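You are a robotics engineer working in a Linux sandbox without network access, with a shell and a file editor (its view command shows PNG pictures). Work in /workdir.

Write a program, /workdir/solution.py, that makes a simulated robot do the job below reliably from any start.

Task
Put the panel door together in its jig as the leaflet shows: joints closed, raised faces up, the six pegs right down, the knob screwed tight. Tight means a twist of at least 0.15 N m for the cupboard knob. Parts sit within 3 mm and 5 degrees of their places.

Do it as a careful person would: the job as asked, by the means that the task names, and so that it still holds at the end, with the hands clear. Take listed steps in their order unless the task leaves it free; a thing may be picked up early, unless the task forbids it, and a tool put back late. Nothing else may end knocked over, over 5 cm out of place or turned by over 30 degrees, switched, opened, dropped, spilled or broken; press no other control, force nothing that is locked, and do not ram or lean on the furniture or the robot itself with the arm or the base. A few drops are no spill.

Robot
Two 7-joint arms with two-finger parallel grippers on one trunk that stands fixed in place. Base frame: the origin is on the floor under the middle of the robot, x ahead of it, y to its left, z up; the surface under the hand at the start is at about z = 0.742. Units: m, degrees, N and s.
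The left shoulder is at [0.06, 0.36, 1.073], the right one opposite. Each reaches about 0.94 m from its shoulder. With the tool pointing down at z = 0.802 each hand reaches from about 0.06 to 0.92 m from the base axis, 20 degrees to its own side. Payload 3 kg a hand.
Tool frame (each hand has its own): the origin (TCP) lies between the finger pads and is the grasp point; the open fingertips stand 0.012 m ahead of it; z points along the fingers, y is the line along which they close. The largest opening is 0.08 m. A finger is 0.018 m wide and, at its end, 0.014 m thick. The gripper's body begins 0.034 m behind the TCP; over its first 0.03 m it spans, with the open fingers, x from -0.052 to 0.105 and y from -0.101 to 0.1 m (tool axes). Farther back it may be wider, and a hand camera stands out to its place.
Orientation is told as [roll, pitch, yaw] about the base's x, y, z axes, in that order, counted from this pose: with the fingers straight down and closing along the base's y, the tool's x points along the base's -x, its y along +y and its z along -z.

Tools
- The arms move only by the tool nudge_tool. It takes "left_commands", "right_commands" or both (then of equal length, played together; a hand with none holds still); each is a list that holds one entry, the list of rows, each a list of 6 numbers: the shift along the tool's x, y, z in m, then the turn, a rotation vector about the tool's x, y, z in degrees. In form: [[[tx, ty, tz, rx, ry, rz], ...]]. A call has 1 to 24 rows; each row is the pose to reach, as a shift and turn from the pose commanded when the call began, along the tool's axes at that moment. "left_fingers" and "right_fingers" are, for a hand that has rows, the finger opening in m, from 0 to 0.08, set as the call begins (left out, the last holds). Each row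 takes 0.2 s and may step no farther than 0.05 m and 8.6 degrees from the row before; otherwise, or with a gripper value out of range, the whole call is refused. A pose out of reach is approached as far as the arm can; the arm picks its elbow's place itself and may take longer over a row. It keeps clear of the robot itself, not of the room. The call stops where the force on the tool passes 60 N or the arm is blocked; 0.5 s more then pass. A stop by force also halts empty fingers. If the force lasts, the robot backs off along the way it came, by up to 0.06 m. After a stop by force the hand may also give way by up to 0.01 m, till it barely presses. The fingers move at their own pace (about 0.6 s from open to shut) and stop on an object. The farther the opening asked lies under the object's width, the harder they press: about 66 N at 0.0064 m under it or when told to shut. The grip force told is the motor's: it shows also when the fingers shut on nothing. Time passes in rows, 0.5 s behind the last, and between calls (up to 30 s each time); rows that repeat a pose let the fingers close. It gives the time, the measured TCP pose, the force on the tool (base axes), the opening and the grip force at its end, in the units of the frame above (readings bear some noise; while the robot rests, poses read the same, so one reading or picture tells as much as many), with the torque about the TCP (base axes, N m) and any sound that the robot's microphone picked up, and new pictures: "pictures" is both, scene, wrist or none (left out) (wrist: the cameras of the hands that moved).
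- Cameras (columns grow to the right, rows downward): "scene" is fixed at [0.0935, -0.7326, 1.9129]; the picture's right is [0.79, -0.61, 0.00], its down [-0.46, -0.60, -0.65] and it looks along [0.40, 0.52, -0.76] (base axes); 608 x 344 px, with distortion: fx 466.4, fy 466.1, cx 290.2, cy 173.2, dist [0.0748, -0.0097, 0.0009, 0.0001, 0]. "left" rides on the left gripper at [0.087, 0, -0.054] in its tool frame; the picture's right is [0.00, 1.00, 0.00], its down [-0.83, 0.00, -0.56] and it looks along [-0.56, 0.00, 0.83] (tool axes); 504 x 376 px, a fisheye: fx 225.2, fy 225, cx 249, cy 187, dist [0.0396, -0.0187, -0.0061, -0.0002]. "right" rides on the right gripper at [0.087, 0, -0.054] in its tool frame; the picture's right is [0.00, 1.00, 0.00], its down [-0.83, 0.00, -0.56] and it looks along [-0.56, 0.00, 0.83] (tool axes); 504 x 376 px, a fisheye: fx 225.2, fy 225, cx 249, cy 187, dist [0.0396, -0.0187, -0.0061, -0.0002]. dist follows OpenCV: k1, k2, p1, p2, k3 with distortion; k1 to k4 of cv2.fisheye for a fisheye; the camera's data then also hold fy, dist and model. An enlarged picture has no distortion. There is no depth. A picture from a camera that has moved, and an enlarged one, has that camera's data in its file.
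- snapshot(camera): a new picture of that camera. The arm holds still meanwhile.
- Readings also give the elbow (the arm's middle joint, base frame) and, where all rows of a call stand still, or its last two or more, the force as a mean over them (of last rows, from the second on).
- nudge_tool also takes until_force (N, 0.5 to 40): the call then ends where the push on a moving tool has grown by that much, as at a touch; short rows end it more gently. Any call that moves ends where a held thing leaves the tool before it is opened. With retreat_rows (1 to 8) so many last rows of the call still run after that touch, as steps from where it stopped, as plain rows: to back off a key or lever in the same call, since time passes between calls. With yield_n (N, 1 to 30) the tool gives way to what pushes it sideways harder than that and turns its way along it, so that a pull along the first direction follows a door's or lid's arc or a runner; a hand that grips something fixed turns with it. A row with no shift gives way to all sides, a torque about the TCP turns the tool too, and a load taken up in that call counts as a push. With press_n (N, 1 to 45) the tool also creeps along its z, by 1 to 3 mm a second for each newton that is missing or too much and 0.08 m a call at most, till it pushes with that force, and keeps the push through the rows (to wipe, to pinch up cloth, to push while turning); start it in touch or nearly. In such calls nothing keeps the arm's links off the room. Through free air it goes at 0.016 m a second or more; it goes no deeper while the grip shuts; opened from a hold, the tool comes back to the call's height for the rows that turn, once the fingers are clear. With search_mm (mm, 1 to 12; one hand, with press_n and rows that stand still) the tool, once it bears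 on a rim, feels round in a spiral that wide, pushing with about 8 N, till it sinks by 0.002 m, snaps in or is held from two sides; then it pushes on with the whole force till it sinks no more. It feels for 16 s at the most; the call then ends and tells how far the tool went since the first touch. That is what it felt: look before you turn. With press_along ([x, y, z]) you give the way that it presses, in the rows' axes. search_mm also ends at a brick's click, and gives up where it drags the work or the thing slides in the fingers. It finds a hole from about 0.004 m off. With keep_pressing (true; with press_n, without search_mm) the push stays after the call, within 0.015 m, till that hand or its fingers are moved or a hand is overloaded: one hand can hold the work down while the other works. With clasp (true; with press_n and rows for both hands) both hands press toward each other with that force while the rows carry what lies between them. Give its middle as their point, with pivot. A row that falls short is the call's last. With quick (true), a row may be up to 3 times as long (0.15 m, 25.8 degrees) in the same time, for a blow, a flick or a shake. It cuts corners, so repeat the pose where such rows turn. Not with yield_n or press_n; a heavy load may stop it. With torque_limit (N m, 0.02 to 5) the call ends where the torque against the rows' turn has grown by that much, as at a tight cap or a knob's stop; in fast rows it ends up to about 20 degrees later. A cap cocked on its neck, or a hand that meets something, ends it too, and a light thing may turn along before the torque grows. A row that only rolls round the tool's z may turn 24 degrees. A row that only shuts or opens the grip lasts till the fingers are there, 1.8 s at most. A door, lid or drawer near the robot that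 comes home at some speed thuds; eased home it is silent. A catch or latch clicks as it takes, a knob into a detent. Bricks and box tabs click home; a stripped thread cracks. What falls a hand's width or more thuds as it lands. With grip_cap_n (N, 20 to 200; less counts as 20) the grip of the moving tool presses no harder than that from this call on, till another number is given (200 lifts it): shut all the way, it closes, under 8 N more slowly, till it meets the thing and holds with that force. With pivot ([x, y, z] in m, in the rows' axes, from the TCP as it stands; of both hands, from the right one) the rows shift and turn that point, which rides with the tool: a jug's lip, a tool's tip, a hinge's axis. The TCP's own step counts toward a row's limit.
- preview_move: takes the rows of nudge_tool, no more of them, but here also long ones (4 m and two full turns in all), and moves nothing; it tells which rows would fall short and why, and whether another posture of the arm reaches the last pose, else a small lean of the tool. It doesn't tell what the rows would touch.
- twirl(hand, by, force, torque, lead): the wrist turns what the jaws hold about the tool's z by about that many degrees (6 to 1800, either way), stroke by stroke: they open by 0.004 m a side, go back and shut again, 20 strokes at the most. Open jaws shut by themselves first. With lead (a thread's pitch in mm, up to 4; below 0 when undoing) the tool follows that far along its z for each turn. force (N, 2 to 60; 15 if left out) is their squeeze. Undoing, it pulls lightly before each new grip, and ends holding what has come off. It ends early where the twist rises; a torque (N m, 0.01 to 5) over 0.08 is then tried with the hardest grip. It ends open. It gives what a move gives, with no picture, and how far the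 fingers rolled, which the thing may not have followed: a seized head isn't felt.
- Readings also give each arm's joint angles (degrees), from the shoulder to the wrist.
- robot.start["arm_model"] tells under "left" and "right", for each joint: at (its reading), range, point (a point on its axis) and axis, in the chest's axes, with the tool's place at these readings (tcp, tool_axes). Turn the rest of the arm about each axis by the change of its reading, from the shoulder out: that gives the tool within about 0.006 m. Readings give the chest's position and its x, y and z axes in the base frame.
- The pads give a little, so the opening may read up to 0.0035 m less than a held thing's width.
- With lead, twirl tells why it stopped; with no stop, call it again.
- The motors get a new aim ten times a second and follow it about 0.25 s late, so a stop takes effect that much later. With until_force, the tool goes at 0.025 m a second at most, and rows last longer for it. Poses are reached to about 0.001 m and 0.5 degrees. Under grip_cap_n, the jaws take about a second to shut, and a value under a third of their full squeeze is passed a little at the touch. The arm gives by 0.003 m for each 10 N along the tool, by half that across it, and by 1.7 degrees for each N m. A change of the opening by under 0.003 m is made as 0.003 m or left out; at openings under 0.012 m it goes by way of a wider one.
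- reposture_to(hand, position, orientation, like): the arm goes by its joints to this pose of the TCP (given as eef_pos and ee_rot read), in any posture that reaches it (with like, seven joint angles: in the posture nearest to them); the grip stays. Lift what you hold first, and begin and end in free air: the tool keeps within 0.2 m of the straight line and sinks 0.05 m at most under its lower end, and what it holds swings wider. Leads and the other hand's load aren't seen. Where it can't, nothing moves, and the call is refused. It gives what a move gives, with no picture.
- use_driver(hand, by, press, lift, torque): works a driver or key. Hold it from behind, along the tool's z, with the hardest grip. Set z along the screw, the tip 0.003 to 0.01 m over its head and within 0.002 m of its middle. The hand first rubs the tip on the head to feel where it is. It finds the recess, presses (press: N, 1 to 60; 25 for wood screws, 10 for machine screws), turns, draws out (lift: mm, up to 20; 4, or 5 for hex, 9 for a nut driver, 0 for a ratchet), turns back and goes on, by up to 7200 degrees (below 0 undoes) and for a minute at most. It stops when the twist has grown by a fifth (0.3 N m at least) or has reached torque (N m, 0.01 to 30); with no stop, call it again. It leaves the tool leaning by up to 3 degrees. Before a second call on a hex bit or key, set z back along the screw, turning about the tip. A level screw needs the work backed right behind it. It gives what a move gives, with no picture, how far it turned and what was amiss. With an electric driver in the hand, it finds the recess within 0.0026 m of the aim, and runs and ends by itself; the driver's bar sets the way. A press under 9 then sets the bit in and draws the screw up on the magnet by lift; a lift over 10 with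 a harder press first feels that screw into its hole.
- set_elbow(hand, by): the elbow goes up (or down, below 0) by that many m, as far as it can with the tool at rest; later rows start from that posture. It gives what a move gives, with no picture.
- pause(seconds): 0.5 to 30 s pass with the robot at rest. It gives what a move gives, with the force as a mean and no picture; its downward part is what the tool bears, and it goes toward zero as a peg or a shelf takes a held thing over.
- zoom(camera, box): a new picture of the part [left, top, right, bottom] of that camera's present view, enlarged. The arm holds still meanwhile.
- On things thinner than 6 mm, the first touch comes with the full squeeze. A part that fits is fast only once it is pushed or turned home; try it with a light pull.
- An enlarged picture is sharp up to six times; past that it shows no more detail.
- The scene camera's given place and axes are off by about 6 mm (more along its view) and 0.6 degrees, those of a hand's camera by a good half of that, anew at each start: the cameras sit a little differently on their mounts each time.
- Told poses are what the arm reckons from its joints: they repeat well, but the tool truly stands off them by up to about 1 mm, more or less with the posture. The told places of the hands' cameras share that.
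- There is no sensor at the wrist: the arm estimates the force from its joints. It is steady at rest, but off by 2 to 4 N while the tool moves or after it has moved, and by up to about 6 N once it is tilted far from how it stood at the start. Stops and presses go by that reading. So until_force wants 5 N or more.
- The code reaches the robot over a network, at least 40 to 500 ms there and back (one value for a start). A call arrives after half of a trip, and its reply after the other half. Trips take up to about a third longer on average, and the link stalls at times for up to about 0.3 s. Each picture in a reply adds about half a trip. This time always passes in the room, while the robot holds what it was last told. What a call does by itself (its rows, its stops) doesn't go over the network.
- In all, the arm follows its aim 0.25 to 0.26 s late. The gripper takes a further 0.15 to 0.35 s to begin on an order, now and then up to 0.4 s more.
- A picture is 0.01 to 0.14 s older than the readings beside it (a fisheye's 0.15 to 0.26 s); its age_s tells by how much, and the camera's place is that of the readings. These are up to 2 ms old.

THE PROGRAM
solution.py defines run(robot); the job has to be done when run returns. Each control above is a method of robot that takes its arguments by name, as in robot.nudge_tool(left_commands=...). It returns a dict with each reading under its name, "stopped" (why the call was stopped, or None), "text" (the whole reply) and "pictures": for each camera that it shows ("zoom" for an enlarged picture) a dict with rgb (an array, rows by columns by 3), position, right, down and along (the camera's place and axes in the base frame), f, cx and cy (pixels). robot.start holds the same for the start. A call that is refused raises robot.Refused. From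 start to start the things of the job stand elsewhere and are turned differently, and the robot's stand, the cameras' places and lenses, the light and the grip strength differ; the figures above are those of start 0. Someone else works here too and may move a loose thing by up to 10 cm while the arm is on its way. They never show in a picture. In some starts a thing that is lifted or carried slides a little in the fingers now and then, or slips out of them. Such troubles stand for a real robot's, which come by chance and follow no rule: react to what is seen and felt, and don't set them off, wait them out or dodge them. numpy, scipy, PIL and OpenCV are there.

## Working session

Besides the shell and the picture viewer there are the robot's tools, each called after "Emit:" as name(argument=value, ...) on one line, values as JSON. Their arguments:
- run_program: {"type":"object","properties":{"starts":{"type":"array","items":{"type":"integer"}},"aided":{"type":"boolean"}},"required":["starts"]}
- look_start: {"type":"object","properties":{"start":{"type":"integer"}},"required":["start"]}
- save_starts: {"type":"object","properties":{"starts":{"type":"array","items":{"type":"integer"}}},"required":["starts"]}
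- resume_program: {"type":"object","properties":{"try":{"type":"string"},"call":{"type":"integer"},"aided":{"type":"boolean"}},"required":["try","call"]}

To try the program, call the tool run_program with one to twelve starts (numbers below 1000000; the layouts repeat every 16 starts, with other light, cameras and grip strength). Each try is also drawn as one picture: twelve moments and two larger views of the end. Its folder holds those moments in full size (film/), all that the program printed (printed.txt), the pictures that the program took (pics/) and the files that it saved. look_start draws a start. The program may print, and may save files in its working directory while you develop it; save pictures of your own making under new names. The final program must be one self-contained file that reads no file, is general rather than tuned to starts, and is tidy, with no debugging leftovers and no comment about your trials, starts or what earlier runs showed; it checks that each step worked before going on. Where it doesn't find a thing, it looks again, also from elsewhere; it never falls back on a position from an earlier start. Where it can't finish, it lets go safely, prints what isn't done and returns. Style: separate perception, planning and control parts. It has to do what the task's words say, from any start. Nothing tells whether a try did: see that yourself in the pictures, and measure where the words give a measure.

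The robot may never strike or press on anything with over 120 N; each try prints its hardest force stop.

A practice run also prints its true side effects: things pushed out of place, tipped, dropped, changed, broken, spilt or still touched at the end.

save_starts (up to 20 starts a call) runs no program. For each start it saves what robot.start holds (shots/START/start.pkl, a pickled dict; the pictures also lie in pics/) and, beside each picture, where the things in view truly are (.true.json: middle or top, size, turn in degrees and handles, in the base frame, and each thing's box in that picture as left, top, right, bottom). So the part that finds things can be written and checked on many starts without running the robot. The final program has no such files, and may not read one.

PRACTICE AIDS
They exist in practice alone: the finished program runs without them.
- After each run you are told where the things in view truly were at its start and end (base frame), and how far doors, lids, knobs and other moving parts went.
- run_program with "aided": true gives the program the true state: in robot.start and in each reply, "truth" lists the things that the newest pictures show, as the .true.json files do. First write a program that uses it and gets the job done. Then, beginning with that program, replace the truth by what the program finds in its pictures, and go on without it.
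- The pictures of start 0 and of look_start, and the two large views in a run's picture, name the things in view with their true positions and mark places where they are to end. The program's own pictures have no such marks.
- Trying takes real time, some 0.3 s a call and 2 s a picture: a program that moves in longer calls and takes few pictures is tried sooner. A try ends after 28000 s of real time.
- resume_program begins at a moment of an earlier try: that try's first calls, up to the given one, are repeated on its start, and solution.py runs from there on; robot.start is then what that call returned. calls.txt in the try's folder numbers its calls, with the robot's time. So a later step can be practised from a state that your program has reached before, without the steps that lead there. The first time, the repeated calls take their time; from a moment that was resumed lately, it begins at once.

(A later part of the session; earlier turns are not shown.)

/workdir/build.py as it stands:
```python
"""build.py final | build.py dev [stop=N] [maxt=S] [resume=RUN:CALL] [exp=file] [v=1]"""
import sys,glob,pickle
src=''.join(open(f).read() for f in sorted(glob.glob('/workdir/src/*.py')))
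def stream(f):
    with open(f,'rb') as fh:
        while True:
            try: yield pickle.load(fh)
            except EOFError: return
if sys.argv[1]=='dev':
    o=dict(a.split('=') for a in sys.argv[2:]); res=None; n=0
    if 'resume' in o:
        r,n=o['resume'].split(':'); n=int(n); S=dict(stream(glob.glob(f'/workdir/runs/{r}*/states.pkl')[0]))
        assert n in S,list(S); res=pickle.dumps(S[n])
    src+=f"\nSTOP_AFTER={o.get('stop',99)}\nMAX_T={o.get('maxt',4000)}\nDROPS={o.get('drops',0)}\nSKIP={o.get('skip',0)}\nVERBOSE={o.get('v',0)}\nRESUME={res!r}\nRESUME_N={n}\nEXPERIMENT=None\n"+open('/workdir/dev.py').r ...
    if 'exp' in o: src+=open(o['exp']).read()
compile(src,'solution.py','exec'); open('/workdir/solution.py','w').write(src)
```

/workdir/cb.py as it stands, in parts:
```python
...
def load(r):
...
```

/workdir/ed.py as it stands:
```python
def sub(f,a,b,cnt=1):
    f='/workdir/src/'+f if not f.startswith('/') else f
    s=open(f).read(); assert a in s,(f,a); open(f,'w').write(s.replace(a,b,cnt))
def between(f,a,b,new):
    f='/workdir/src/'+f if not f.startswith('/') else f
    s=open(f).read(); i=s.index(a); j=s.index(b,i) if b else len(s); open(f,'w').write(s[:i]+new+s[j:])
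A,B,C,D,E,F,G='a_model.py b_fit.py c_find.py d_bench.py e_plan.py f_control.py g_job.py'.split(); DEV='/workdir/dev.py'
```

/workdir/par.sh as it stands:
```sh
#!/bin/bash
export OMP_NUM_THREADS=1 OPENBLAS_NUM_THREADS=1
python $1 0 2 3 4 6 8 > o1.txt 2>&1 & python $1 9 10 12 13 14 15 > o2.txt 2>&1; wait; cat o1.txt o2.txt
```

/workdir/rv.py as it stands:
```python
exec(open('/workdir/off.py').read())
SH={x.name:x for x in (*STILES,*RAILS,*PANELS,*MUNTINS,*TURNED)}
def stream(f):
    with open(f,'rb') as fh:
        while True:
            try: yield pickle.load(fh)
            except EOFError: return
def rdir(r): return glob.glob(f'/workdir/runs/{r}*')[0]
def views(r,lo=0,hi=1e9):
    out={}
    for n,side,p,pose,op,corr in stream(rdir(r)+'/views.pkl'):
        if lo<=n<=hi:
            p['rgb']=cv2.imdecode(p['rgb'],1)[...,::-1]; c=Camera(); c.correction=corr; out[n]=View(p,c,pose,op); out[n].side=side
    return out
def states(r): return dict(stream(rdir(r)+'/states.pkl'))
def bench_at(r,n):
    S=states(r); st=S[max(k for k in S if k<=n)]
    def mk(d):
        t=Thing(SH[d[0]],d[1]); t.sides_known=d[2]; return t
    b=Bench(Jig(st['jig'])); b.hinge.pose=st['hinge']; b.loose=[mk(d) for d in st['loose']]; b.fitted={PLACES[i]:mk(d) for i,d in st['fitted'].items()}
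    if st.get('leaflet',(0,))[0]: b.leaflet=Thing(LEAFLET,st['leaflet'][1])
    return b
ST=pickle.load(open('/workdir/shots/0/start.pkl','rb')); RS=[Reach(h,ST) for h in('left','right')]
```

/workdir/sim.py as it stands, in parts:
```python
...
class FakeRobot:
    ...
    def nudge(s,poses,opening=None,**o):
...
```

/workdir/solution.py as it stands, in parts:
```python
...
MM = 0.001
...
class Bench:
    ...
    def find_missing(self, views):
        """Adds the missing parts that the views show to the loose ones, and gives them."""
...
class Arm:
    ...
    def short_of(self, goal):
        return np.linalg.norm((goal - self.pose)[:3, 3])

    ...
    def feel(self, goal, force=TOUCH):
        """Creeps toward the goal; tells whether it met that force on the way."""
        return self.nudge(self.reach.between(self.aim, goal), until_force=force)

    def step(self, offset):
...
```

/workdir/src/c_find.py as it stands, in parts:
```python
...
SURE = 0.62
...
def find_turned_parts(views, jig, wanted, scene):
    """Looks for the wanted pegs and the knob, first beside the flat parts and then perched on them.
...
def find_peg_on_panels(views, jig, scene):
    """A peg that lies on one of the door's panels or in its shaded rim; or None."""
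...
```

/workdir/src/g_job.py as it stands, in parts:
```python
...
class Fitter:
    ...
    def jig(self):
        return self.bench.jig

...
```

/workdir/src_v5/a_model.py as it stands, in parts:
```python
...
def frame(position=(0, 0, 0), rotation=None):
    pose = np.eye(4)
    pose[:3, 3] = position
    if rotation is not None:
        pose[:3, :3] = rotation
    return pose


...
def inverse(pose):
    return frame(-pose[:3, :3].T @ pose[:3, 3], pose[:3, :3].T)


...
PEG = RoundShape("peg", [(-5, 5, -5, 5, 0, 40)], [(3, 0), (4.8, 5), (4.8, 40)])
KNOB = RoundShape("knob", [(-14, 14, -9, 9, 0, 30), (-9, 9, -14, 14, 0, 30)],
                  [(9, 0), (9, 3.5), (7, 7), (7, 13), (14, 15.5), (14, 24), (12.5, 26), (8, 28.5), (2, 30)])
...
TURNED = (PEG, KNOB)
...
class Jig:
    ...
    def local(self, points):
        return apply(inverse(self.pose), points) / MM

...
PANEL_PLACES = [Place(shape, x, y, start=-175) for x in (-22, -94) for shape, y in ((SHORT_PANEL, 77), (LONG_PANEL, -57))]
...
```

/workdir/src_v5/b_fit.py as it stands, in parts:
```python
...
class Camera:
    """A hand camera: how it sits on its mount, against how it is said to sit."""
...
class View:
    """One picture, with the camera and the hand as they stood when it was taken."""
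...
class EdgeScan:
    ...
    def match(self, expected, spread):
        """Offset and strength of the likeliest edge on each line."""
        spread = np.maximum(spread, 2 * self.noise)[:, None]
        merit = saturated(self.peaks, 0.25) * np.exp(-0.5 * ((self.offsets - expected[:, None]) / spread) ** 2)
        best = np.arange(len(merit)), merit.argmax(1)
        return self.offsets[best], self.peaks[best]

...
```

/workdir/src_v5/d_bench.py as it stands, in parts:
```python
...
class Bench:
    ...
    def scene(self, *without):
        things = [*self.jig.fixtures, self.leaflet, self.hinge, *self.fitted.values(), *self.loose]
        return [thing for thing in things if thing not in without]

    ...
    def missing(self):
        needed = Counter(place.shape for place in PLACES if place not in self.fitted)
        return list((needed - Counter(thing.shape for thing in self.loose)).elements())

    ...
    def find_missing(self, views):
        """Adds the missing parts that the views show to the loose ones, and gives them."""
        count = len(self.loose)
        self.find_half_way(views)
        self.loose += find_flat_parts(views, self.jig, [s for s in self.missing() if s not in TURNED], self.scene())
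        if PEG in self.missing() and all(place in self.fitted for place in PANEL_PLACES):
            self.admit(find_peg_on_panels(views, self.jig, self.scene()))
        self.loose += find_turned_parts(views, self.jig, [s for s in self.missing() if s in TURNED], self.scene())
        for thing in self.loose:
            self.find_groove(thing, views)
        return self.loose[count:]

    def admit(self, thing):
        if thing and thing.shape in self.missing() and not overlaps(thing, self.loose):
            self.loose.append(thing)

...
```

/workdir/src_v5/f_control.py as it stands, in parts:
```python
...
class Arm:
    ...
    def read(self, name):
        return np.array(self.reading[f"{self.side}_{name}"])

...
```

View /workdir/pics/ends.png

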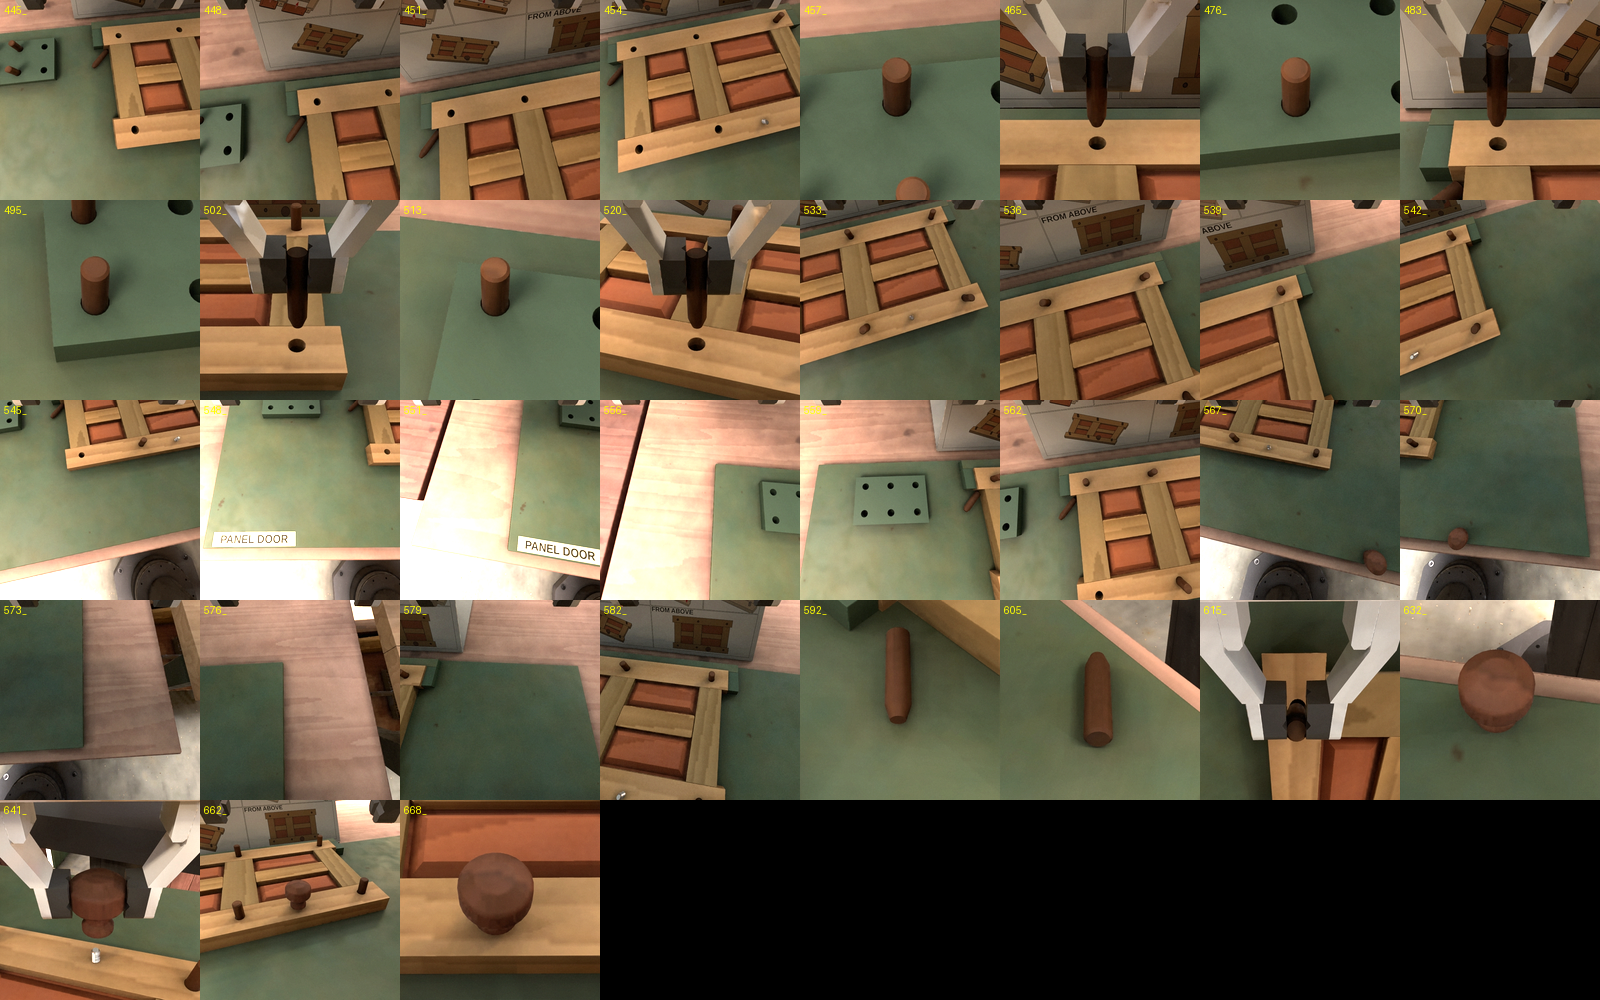

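```bash
cd /workdir && cat runs/034_start148/pics/445_zoom.json | head -c 600; echo; cat > fv.py <<'EOF'
exec(open('/workdir/rv.py').read())
import json,os
def final_views(run,twin,lo,hi):
    """views of a final-build run, with the calibration of a logged run of the same start"""
    ref={}
    for n,side,p,pose,op,corr in stream(rdir(twin)+'/views.pkl'):
        if p.get('model')=='fisheye': ref[side]=(p,pose,corr)
    out={}
    def told(p):
        l,_,r=np.linalg.svd(np.array([p[k] for k in("right","down","along")],float).T); return frame(p['position'],l@r)
    for f in sorted(glob.glob(rdir(run)+'/pics/*.png')):
        n,kind=os.path.basename(f)[:-4].split('_'); n=int(n)
        if lo<=n<=hi and kind!='scene':
            p=json.load(open(f[:-4]+'.json')); p['rgb']=np.array(Image.open(f).convert('RGB'))
            if kind!='zoom':
                q,pose,corr=ref[kind]; tool=told(p)@inverse(told(q))@pose; c=Camera(); c.correction=corr
            out[n]=View(p,c,tool,0.08)
    return out
EOF
cat > t49.py <<'EOF'
exec(open('fv.py').read())
V=list(final_views('034_start148','035_start148',444,454).values())
S=states('035_start148'); n=min(k for k in S if len(S[k]['fitted'])==11)
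b=bench_at('035_start148',n)
w=lambda t:t and (t.shape.name,b.jig.local(t.middle),round(t.tilt),round(t.score,2))
print([w(t) for t in b.loose])
b.loose=[t for t in b.loose if t.shape is KNOB or abs(b.jig.local(t.middle)[1]-320)<40]
print(b.missing())
print(w(find_peg_on_panels(V,b.jig,b.scene())))
print([w(t) for t in find_turned_parts(V,b.jig,[PEG],b.scene())])
EOF
python t49.py
```

```text
{"position": [0.5475, 0.361, 0.991], "right": [-0.0034, 1.0, -0.0005], "down": [0.9394, 0.0034, 0.3428], "along": [0.3429, 0.0006, -0.9394], "f": 344.4, "cx": 256.0, "cy": 367.1, "age_s": 0.234}
[('peg', array([-31.43, 302.75,  22.  ]), 0, 0.0), ('peg', array([ 10.53, 303.04,  22.  ]), 0, 0.0), ('peg', array([-31.41, 344.77,  22.  ]), 0, 0.0), ('peg', array([ 10.58, 344.89,  22.  ]), 0, 0.0), ('knob', array([-271.82, -237.67,   15.  ]), 0, 0.0), ('peg', array([-31., 261.,  22.]), 0, 0.0)]
[<__main__.RoundShape object at 0x7fe50e9e4830>]
('peg', array([-110.96,  -90.38,   18.72]), 90, np.float64(0.82))
[('peg', array([-18.35, 167.1 ,   4.8 ]), 90, np.float32(0.73))]
```

```bash
cd /workdir && cat > t50.py <<'EOF'
exec(open('rv.py').read())
import re,os
part=int(sys.argv[1])
k=0
for d in sorted(glob.glob('runs/*')):
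    r=os.path.basename(d)
    if int(r[:3])<20 or not os.path.exists(d+'/states.pkl') or not os.path.exists(d+'/log.txt'): continue
    last=None
    for l in open(d+'/log.txt'):
        m=re.match(r'\[(\d+) ',l)
        if not m: continue
        n=int(m[1])
        if 'FIND AGAIN' in l: last=n
        m=re.search(r'found peg@\[(.*?)\].*tilt (\d+) s(\S+)',l)
        if m and last:
            S=states(r); ks=[q for q in S if q>=n]
            if not ks: continue
            b=bench_at(r,min(ks))
            if not all(p in b.fitted for p in PANEL_PLACES): continue
            k+=1
            if k%2!=part: continue
            pos=np.array(m[1].split(),float)
            b.loose=[t for t in b.loose if np.linalg.norm(b.jig.local(t.pose[:3,3])-pos)>2]
            if PEG not in b.missing(): continue
            V=list(views(r,max(last,n-45),n).values())
            w=lambda t:t and (b.jig.local(t.middle).round().tolist(),round(t.tilt),round(float(t.score),2))
            print(r,n,len(V),'log',pos.round(),m[2],m[3],'| panel',w(find_peg_on_panels(V,b.jig,b.scene())),'| turned',[w(t) for t in find_turned_parts(V,b.jig,[PEG],b.scene())],flush=True)
EOF
export OMP_NUM_THREADS=1 OPENBLAS_NUM_THREADS=1; python t50.py 0 > o1.txt 2>&1 & python t50.py 1 > o2.txt 2>&1; wait; sort o1.txt o2.txt | cut -c1-200
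```

```text
Still running in the background as job /tmp/bash_jobs.1000/a4337dcabbaa (pid 11577).
```

```bash
cd /workdir && sort o1.txt o2.txt | cut -c1-200
```

```text
020_start64 483 8 log [  9. 302.   2.] 0 0.74 | panel None | turned [([9.0, 302.0, 22.0], 0, 0.74)]
020_start64 570 8 log [ 34. 421.   0.] 0 0.79 | panel None | turned [([33.0, 421.0, 20.0], 0, 0.79)]
020_start66 462 8 log [ 10. 302.   2.] 0 0.72 | panel None | turned [([10.0, 303.0, 22.0], 0, 0.71)]
020_start67 498 8 log [-31. 261.   2.] 0 0.67 | panel None | turned [([-31.0, 261.0, 22.0], 0, 0.67)]
020_start72 513 8 log [-31. 260.   2.] 0 0.82 | panel None | turned [([-31.0, 260.0, 22.0], 0, 0.81)]
020_start72 574 8 log [-270. -207.   45.] 90 0.58 | panel ([-75.0, 91.0, 19.0], 90, 0.81) | turned [([-286.0, -119.0, 11.0], 90, 0.54)]
020_start72 633 9 log [-72.  -7.  17.] 90 0.54 | panel None | turned [([-92.0, -7.0, 17.0], 90, 0.45)]
020_start72 648 8 log [-264. -247.   56.] 90 0.59 | panel ([-75.0, 91.0, 20.0], 90, 0.73) | turned [([-295.0, -160.0, -7.0], 90, 0.57)]
020_start72 665 9 log [-71.  -6.  16.] 90 0.53 | panel None | turned []
020_start72 680 8 log [-266. -249.   53.] 90 0.58 | panel ([-75.0, 91.0, 20.0], 90, 0.76) | turned [([-295.0, -163.0, -7.0], 90, 0.55)]
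020_start72 696 9 log [-78. 109.  21.] 90 0.53 | panel None | turned [([-296.0, -164.0, -13.0], 90, 0.45)]
021_start84 422 9 log [ 15. 298.   2.] 0 0.69 | panel None | turned [([15.0, 298.0, 22.0], 0, 0.7)]
021_start84 422 9 log [ 16. 339.   2.] 0 0.64 | panel None | turned [([16.0, 339.0, 22.0], 0, 0.63)]
021_start84 438 9 log [ 16. 297.   2.] 0 0.62 | panel None | turned [([15.0, 298.0, 22.0], 0, 0.62)]
021_start84 474 9 log [ 16. 339.   2.] 0 0.65 | panel None | turned [([15.0, 339.0, 22.0], 0, 0.66)]
021_start84 571 8 log [-38. 269.  21.] 90 0.77 | panel None | turned [([-18.0, 270.0, 21.0], 90, 0.77)]
021_start86 450 8 log [  17. -130.   -1.] 1 0.89 | panel ([-108.0, -72.0, 34.0], 90, 0.69) | turned [([-38.0, 80.0, 15.0], 90, 0.5)]
021_start86 469 9 log [ 11. 303.   2.] 0 0.83 | panel None | turned [([11.0, 303.0, 22.0], 0, 0.81)]
021_start86 542 8 log [-72. 119.  25.] 90 0.64 | panel None | turned [([-60.0, 103.0, 25.0], 90, 0.62)]
021_start89 510 8 log [  58. -215.    5.] 90 0.59 | panel ([-85.0, -54.0, 24.0], 90, 1.25) | turned [([58.0, -235.0, 5.0], 90, 0.59)]
021_start89 563 9 log [  89. -209.   17.] 90 0.56 | panel ([-85.0, -54.0, 24.0], 90, 1.17) | turned [([-39.0, -97.0, 19.0], 90, 0.49)]
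021_start89 577 8 log [ -5. 122.  10.] 90 0.59 | panel ([-86.0, -54.0, 22.0], 90, 1.05) | turned [([101.0, -189.0, 40.0], 90, 0.53)]
021_start89 591 8 log [  60. -196.    5.] 90 0.53 | panel ([-84.0, -56.0, 22.0], 90, 1.05) | turned [([68.0, -237.0, -7.0], 90, 0.54)]
021_start89 607 9 log [  89. -169.   17.] 90 0.54 | panel ([-85.0, -54.0, 24.0], 90, 1.2) | turned [([102.0, -189.0, 40.0], 90, 0.56)]
021_start89 621 8 log [ 102. -210.   39.] 90 0.48 | panel ([-86.0, -53.0, 23.0], 90, 1.04) | turned [([102.0, -189.0, 40.0], 90, 0.52)]
021_start89 634 8 log [ 102. -210.   39.] 90 0.49 | panel ([-85.0, -53.0, 22.0], 90, 1.04) | turned [([103.0, -191.0, 41.0], 90, 0.55)]
021_start89 647 8 log [ 102. -210.   39.] 90 0.48 | panel ([-86.0, -54.0, 24.0], 90, 1.19) | turned [([103.0, -190.0, 41.0], 90, 0.53)]
021_start90 567 8 log [-59. 220.   0.] 0 0.87 | panel ([-22.0, 47.0, 18.0], 90, 0.57) | turned [([-59.0, 220.0, 20.0], 0, 0.86)]
021_start91 491 8 log [ 16. 130.  -1.] 0 0.92 | panel None | turned [([-91.0, 47.0, 19.0], 90, 0.47)]
021_start91 530 8 log [-129. -128.   25.] 90 0.78 | panel None | turned [([-109.0, -129.0, 25.0], 90, 0.78)]
021_start91 564 9 log [-147. -127.   24.] 90 0.78 | panel None | turned [([-127.0, -127.0, 24.0], 90, 0.78)]
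021_start93 552 8 log [-82.  76.  23.] 90 0.50 | panel ([-94.0, 60.0, 23.0], 90, 0.64) | turned []
021_start95 506 8 log [-12. 233.   0.] 0 0.88 | panel None | turned [([-12.0, 233.0, 20.0], 0, 0.87)]
021_start95 536 8 log [-12. 233.   0.] 0 0.90 | panel None | turned [([-12.0, 233.0, 20.0], 0, 0.89)]
027_start103 1064 30 log [-287. -126.  -12.] 0 0.57 | panel None | turned [([-287.0, -168.0, -7.0], 90, 0.58)]
027_start103 1118 30 log [-39.  41.  16.] 90 0.51 | panel ([-39.0, 91.0, 16.0], 90, 0.48) | turned [([-288.0, -167.0, -7.0], 90, 0.47)]
027_start103 605 30 log [-288. -180.   -7.] 90 0.57 | panel None | turned [([-287.0, -164.0, -7.0], 90, 0.59)]
027_start103 695 30 log [-287. -128.  -12.] 0 0.58 | panel None | turned [([-287.0, -128.0, 8.0], 0, 0.59)]
027_start103 711 9 log [-289.  304.   -7.] 90 0.54 | panel None | turned [([-289.0, 250.0, -7.0], 90, 0.52)]
027_start103 878 30 log [-288. -112.   -7.] 90 0.59 | panel None | turned [([-287.0, -127.0, -7.0], 90, 0.57)]
027_start103 897 9 log [-289.  244.   -7.] 90 0.53 | panel None | turned [([-288.0, 263.0, -7.0], 90, 0.53)]
027_start110 522 8 log [-16. 353.  15.] 0 0.88 | panel None | turned [([-17.0, 353.0, 35.0], 0, 0.87)]
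030_start113 450 8 log [ 17. 147.  25.] 90 0.81 | panel None | turned [([18.0, 127.0, 25.0], 90, 0.82)]
030_start115 532 8 log [ 4. 86. 25.] 90 0.72 | panel None | turned [([11.0, 67.0, 25.0], 90, 0.72)]
030_start115 574 8 log [ -2. 214.   5.] 90 0.72 | panel None | turned [([12.0, 200.0, 5.0], 90, 0.7)]
030_start119 555 8 log [-31. 302.   2.] 0 0.85 | panel None | turned [([-31.0, 302.0, 22.0], 0, 0.84)]
030_start99 555 8 log [ 29. 194.   0.] 0 0.84 | panel None | turned [([29.0, 194.0, 20.0], 0, 0.84)]
033_start128 451 8 log [  15. -123.    0.] 66 0.75 | panel None | turned [([-27.0, 194.0, 20.0], 0, 0.91)]
033_start128 465 8 log [-27. 195.   0.] 0 0.77 | panel None | turned [([-27.0, 195.0, 20.0], 0, 0.76)]
033_start128 669 8 log [-13.  85.  18.] 0 0.60 | panel None | turned [([-13.0, 85.0, 38.0], 0, 0.61)]
033_start134 520 8 log [  16. -130.   -1.] 1 0.90 | panel None | turned []
033_start134 548 8 log [ 13. 191.   0.] 0 0.89 | panel None | turned [([13.0, 191.0, 20.0], 0, 0.89)]
033_start134 709 8 log [ 15. 126.  -0.] 2 0.88 | panel None | turned [([116.0, -154.0, 45.0], 90, 0.51)]
033_start134 709 8 log [-27. 296.   2.] 0 0.45 | panel None | turned [([116.0, -154.0, 45.0], 90, 0.51)]
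033_start134 721 16 log [-27. 297.   2.] 0 0.62 | panel None | turned [([-27.0, 296.0, 22.0], 0, 0.56)]
033_start134 758 30 log [-27. 296.   2.] 0 0.66 | panel None | turned [([-27.0, 296.0, 22.0], 0, 0.66)]
033_start134 814 8 log [-140. -131.    8.] 20 0.92 | panel None | turned [([-293.0, 3.0, -7.0], 90, 0.54)]
033_start138 633 8 log [-32. 345.   2.] 0 0.78 | panel None | turned [([-32.0, 345.0, 22.0], 0, 0.77)]
033_start143 551 8 log [  16. -130.   -1.] 0 0.95 | panel None | turned [([-22.0, -8.0, 20.0], 90, 0.47)]
```

```bash
cd /workdir && cat > e2.py <<'EOF'
exec(open('ed.py').read())
sub(D,"""        if PEG in self.missing() and all(place in self.fitted for place in PANEL_PLACES):
            self.admit(find_peg_on_panels(views, self.jig, self.scene()))
        self.loose += find_turned_parts(views, self.jig, [s for s in self.missing() if s in TURNED], self.scene())
""","""        turned = find_turned_parts(views, self.jig, [s for s in self.missing() if s in TURNED], self.scene())
        self.loose += [thing for thing in turned if thing.score > SURE]
        if PEG in self.missing() and all(place in self.fitted for place in PANEL_PLACES):
            self.admit(find_peg_on_panels(views, self.jig, self.scene()))
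        for thing in turned:
            self.admit(thing)
""")
EOF
python e2.py; awk -F'[][ ]' '$2>=520 && $2<=560' runs/033_start143/log.txt | grep -v joints | cut -c1-220; awk -F'[][ ]' '$2>=640 && $2<=700' runs/033_start128/log.txt | grep -v joints | cut -c1-160
```

```text
[522 973s]    refit peg@[-24. 224.   0.] yaw -4.1 tilt 0 s0.92 moved [0.  0.3 0. ] [0.  0.  0.1]
[524 977s]    feel False left [-0.4  0.2  0.5] F [-1.9  0.6 -2.5]
[529 983s]    in hand peg [0.1 0.7 0.3] [-0.1 -0.   0. ] 0.95 width 9.0
[531 988s]    feel False left [-0.2 -0.5 -0.6] F [-1.8  0.5 -2.5]
[533 990s] PRESS_PEG peg@[  16.3 -129.9    8. ] yaw 0.0 tilt 0 s0.92 ->(16,-130)
[536 996s]    feel False left [-1.6  0.5 -7.2] F [-0.8  0.9  6. ]
[536 996s] SETBACK the fingertips did not meet the peg
[537 998s] FIND AGAIN ['peg']
[551 1019s]    found peg@[  15.9 -130.2   -0.8] yaw 180.0 tilt 0 s0.95 
[551 1019s] PRESS_PEG peg@[  15.9 -130.2   -0.8] yaw 180.0 tilt 0 s0.95 ->(16,-130)
[554 1028s]    feel True left [-0.5 -0.3 -7.3] F [-0.3 -1.9  1.1]
[555 1029s] DONE peg@[  16.3 -129.9    0.3] yaw 0.0 tilt 0 s0.95
[555 1029s] START_PEG peg@[ 10.9 260.9   2. ] yaw -4.1 tilt 0 s0.77 ->(16,20)
[555 1029s]    plan ('left', [0.0, 0.0, 37.0], 'lean', 0, 'open', 24, 'goal', [16.2, 20.1, 8.0])
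[560 1040s]    refit peg@[ 10.3 261.    2. ] yaw -4.1 tilt 0 s0.83 moved [-0.6  0.1  0. ] [0. 0. 0.]
[641 1048s]    refit peg@[ 34.8 420.6   0. ] yaw 0.9 tilt 0 s0.94 moved [-0.3 -0.1  0. ] [0. 0. 0.]
[643 1052s]    feel False left [ 0.1 -0.3  0.6] F [ 0.9 -0.4  0.2]
[648 1058s]    in hand peg [-0.5  0.4  0. ] [ 0.6 -0.  -0. ] 0.95 width 8.7
[650 1061s]    feel False left [ 0.6 -0.4  0.4] F [ 1.4  1.3 -0.4]
[652 1063s] PRESS_PEG peg@[-131.4   19.6    8. ] yaw 0.1 tilt 0 s0.94 ->(-132,20)
[655 1069s]    feel True left [-0.6  0.2 -7.3] F [ 1.5 -0.3  0.3]
[656 1070s] DONE peg@[-131.4   19.6    0.3] yaw 0.1 tilt 0 s0.94
[656 1070s] SETBACK no peg is in sight
[657 1071s] FIND AGAIN ['peg']
[669 1080s]    found peg@[-12.9  85.4  17.8] yaw 0.9 tilt 0 s0.60 
```

```bash
cd /workdir && python - <<'EOF'
import glob,re
for f in sorted(glob.glob('runs/0[23]*/log.txt')):
    L=open(f).read().split('\n'); act=''
    for i,l in enumerate(L):
        m=re.match(r'\[\d+ \d+s\] ([A-Z_]+ .{0,40})',l)
        if m: act=m[1]
        m=re.search(r'feel False left \[(.*?)\]',l)
        if m:
            v=list(map(float,m[1].split()))
            if abs(v[2])>2.5: print(f[5:17],act,'|',l[:90])
EOF
```

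```text
020_start72/ START_PEG peg@[-31.3 260.7   2. ] yaw -2.6 tilt 0  | [497 896s]    feel False left [0.5 0.3 2.6] F [ 1.1  1.3 -0.8]
020_start72/ MOVE peg@[-77.6 108.9  21.4] yaw -89.3 tilt 9 | [715 1432s]    feel False left [ 0.2 -0.  -2.7] F [-1.6  2.8  3.7]
021_start86/ PRESS_PEG peg@[  15.3 -128.9    8. ] yaw -0.0 tilt | [436 704s]    feel False left [-1.4  1.1 -5.4] F [ 0.7 -0.3  9.5]
021_start91/ PRESS_PEG peg@[ 15.3 130.3   8. ] yaw 0.0 tilt 0 s | [478 731s]    feel False left [-1.1  0.5 -6.4] F [-1.2  1.7  7.9]
027_start108 LINE_UP lock rail@[-163.1  299.9    0. ] yaw 180 | [149 245s]    feel False left [-0.9  0.7 -4. ] F [-1.  -0.6  6.9]
030_start113 MOVE peg@[ 17.3 147.   24.6] yaw -86.9 tilt 9 | [455 826s]    feel False left [-0.2 -0.1 -2.7] F [-2.8  2.   3.4]
030_start115 LINE_UP end rail@[-163.2  327.1    0. ] yaw 158. | [240 337s]    feel False left [ 0.4  0.2 -3.8] F [-0.5  0.5  6.7]
033_start143 PRESS_PEG peg@[  16.3 -129.9    8. ] yaw 0.0 tilt  | [536 996s]    feel False left [-1.6  0.5 -7.2] F [-0.8  0.9  6. ]
```

```bash
cd /workdir && cat > e2.py <<'EOF'
exec(open('ed.py').read())
sub(F,'''        """Creeps toward the goal; tells whether it met that force on the way."""
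        return self.nudge(self.reach.between(self.aim, goal), until_force=force)
''','''        """Creeps toward the goal; tells whether it met that force or was held back on the way."""
        return self.nudge(self.reach.between(self.aim, goal), until_force=force) or self.short_of(goal) > 3 * MM
''')
EOF
python e2.py && cat >> t49.py <<'EOF'
print([w(t) for t in b.find_missing(V)])
EOF
python t49.py | tail -1; ./par.sh sim.py | cut -c1-40; python build.py final; diff final_034.py solution.py
```

```text
[('peg', array([-18.35, 167.1 ,   4.8 ]), 90, np.float32(0.73))]
0 OK 17 494s cpu20 lockrai:l endrail:l P
2 OK 17 510s cpu18 PARK shortmu:l endrai
3 OK 17 545s cpu17 endrail:l lockrai:l P
4 OK 17 493s cpu18 PARK peg:l endrail:l 
6 OK 17 504s cpu17 endrail:l lockrai:l P
8 OK 17 510s cpu19 PARK knobsti:l endrai
9 OK 17 487s cpu19 endrail:l PARK knobst
10 OK 17 499s cpu17 endrail:l lockrai:l 
12 OK 17 552s cpu21 PARK shortmu:l lockr
13 OK 17 513s cpu18 endrail:l PARK endra
14 missing ['long muntin']
14 OK 17 459s cpu18 endrail:l lockrai:l 
15 OK 17 543s cpu32 PARK endrail:lx2 loc
1110a1111,1112
>         turned = find_turned_parts(views, self.jig, [s for s in self.missing() if s in TURNED], self.scene())
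>         self.loose += [thing for thing in turned if thing.score > SURE]
1113c1115,1116
<         self.loose += find_turned_parts(views, self.jig, [s for s in self.missing() if s in TURNED], self.scene())
---
>         for thing in turned:
>             self.admit(thing)
1671,1672c1674,1675
<         """Creeps toward the goal; tells whether it met that force on the way."""
<         return self.nudge(self.reach.between(self.aim, goal), until_force=force)
---
>         """Creeps toward the goal; tells whether it met that force or was held back on the way."""
>         return self.nudge(self.reach.between(self.aim, goal), until_force=force) or self.short_of(goal) > 3 * MM
```

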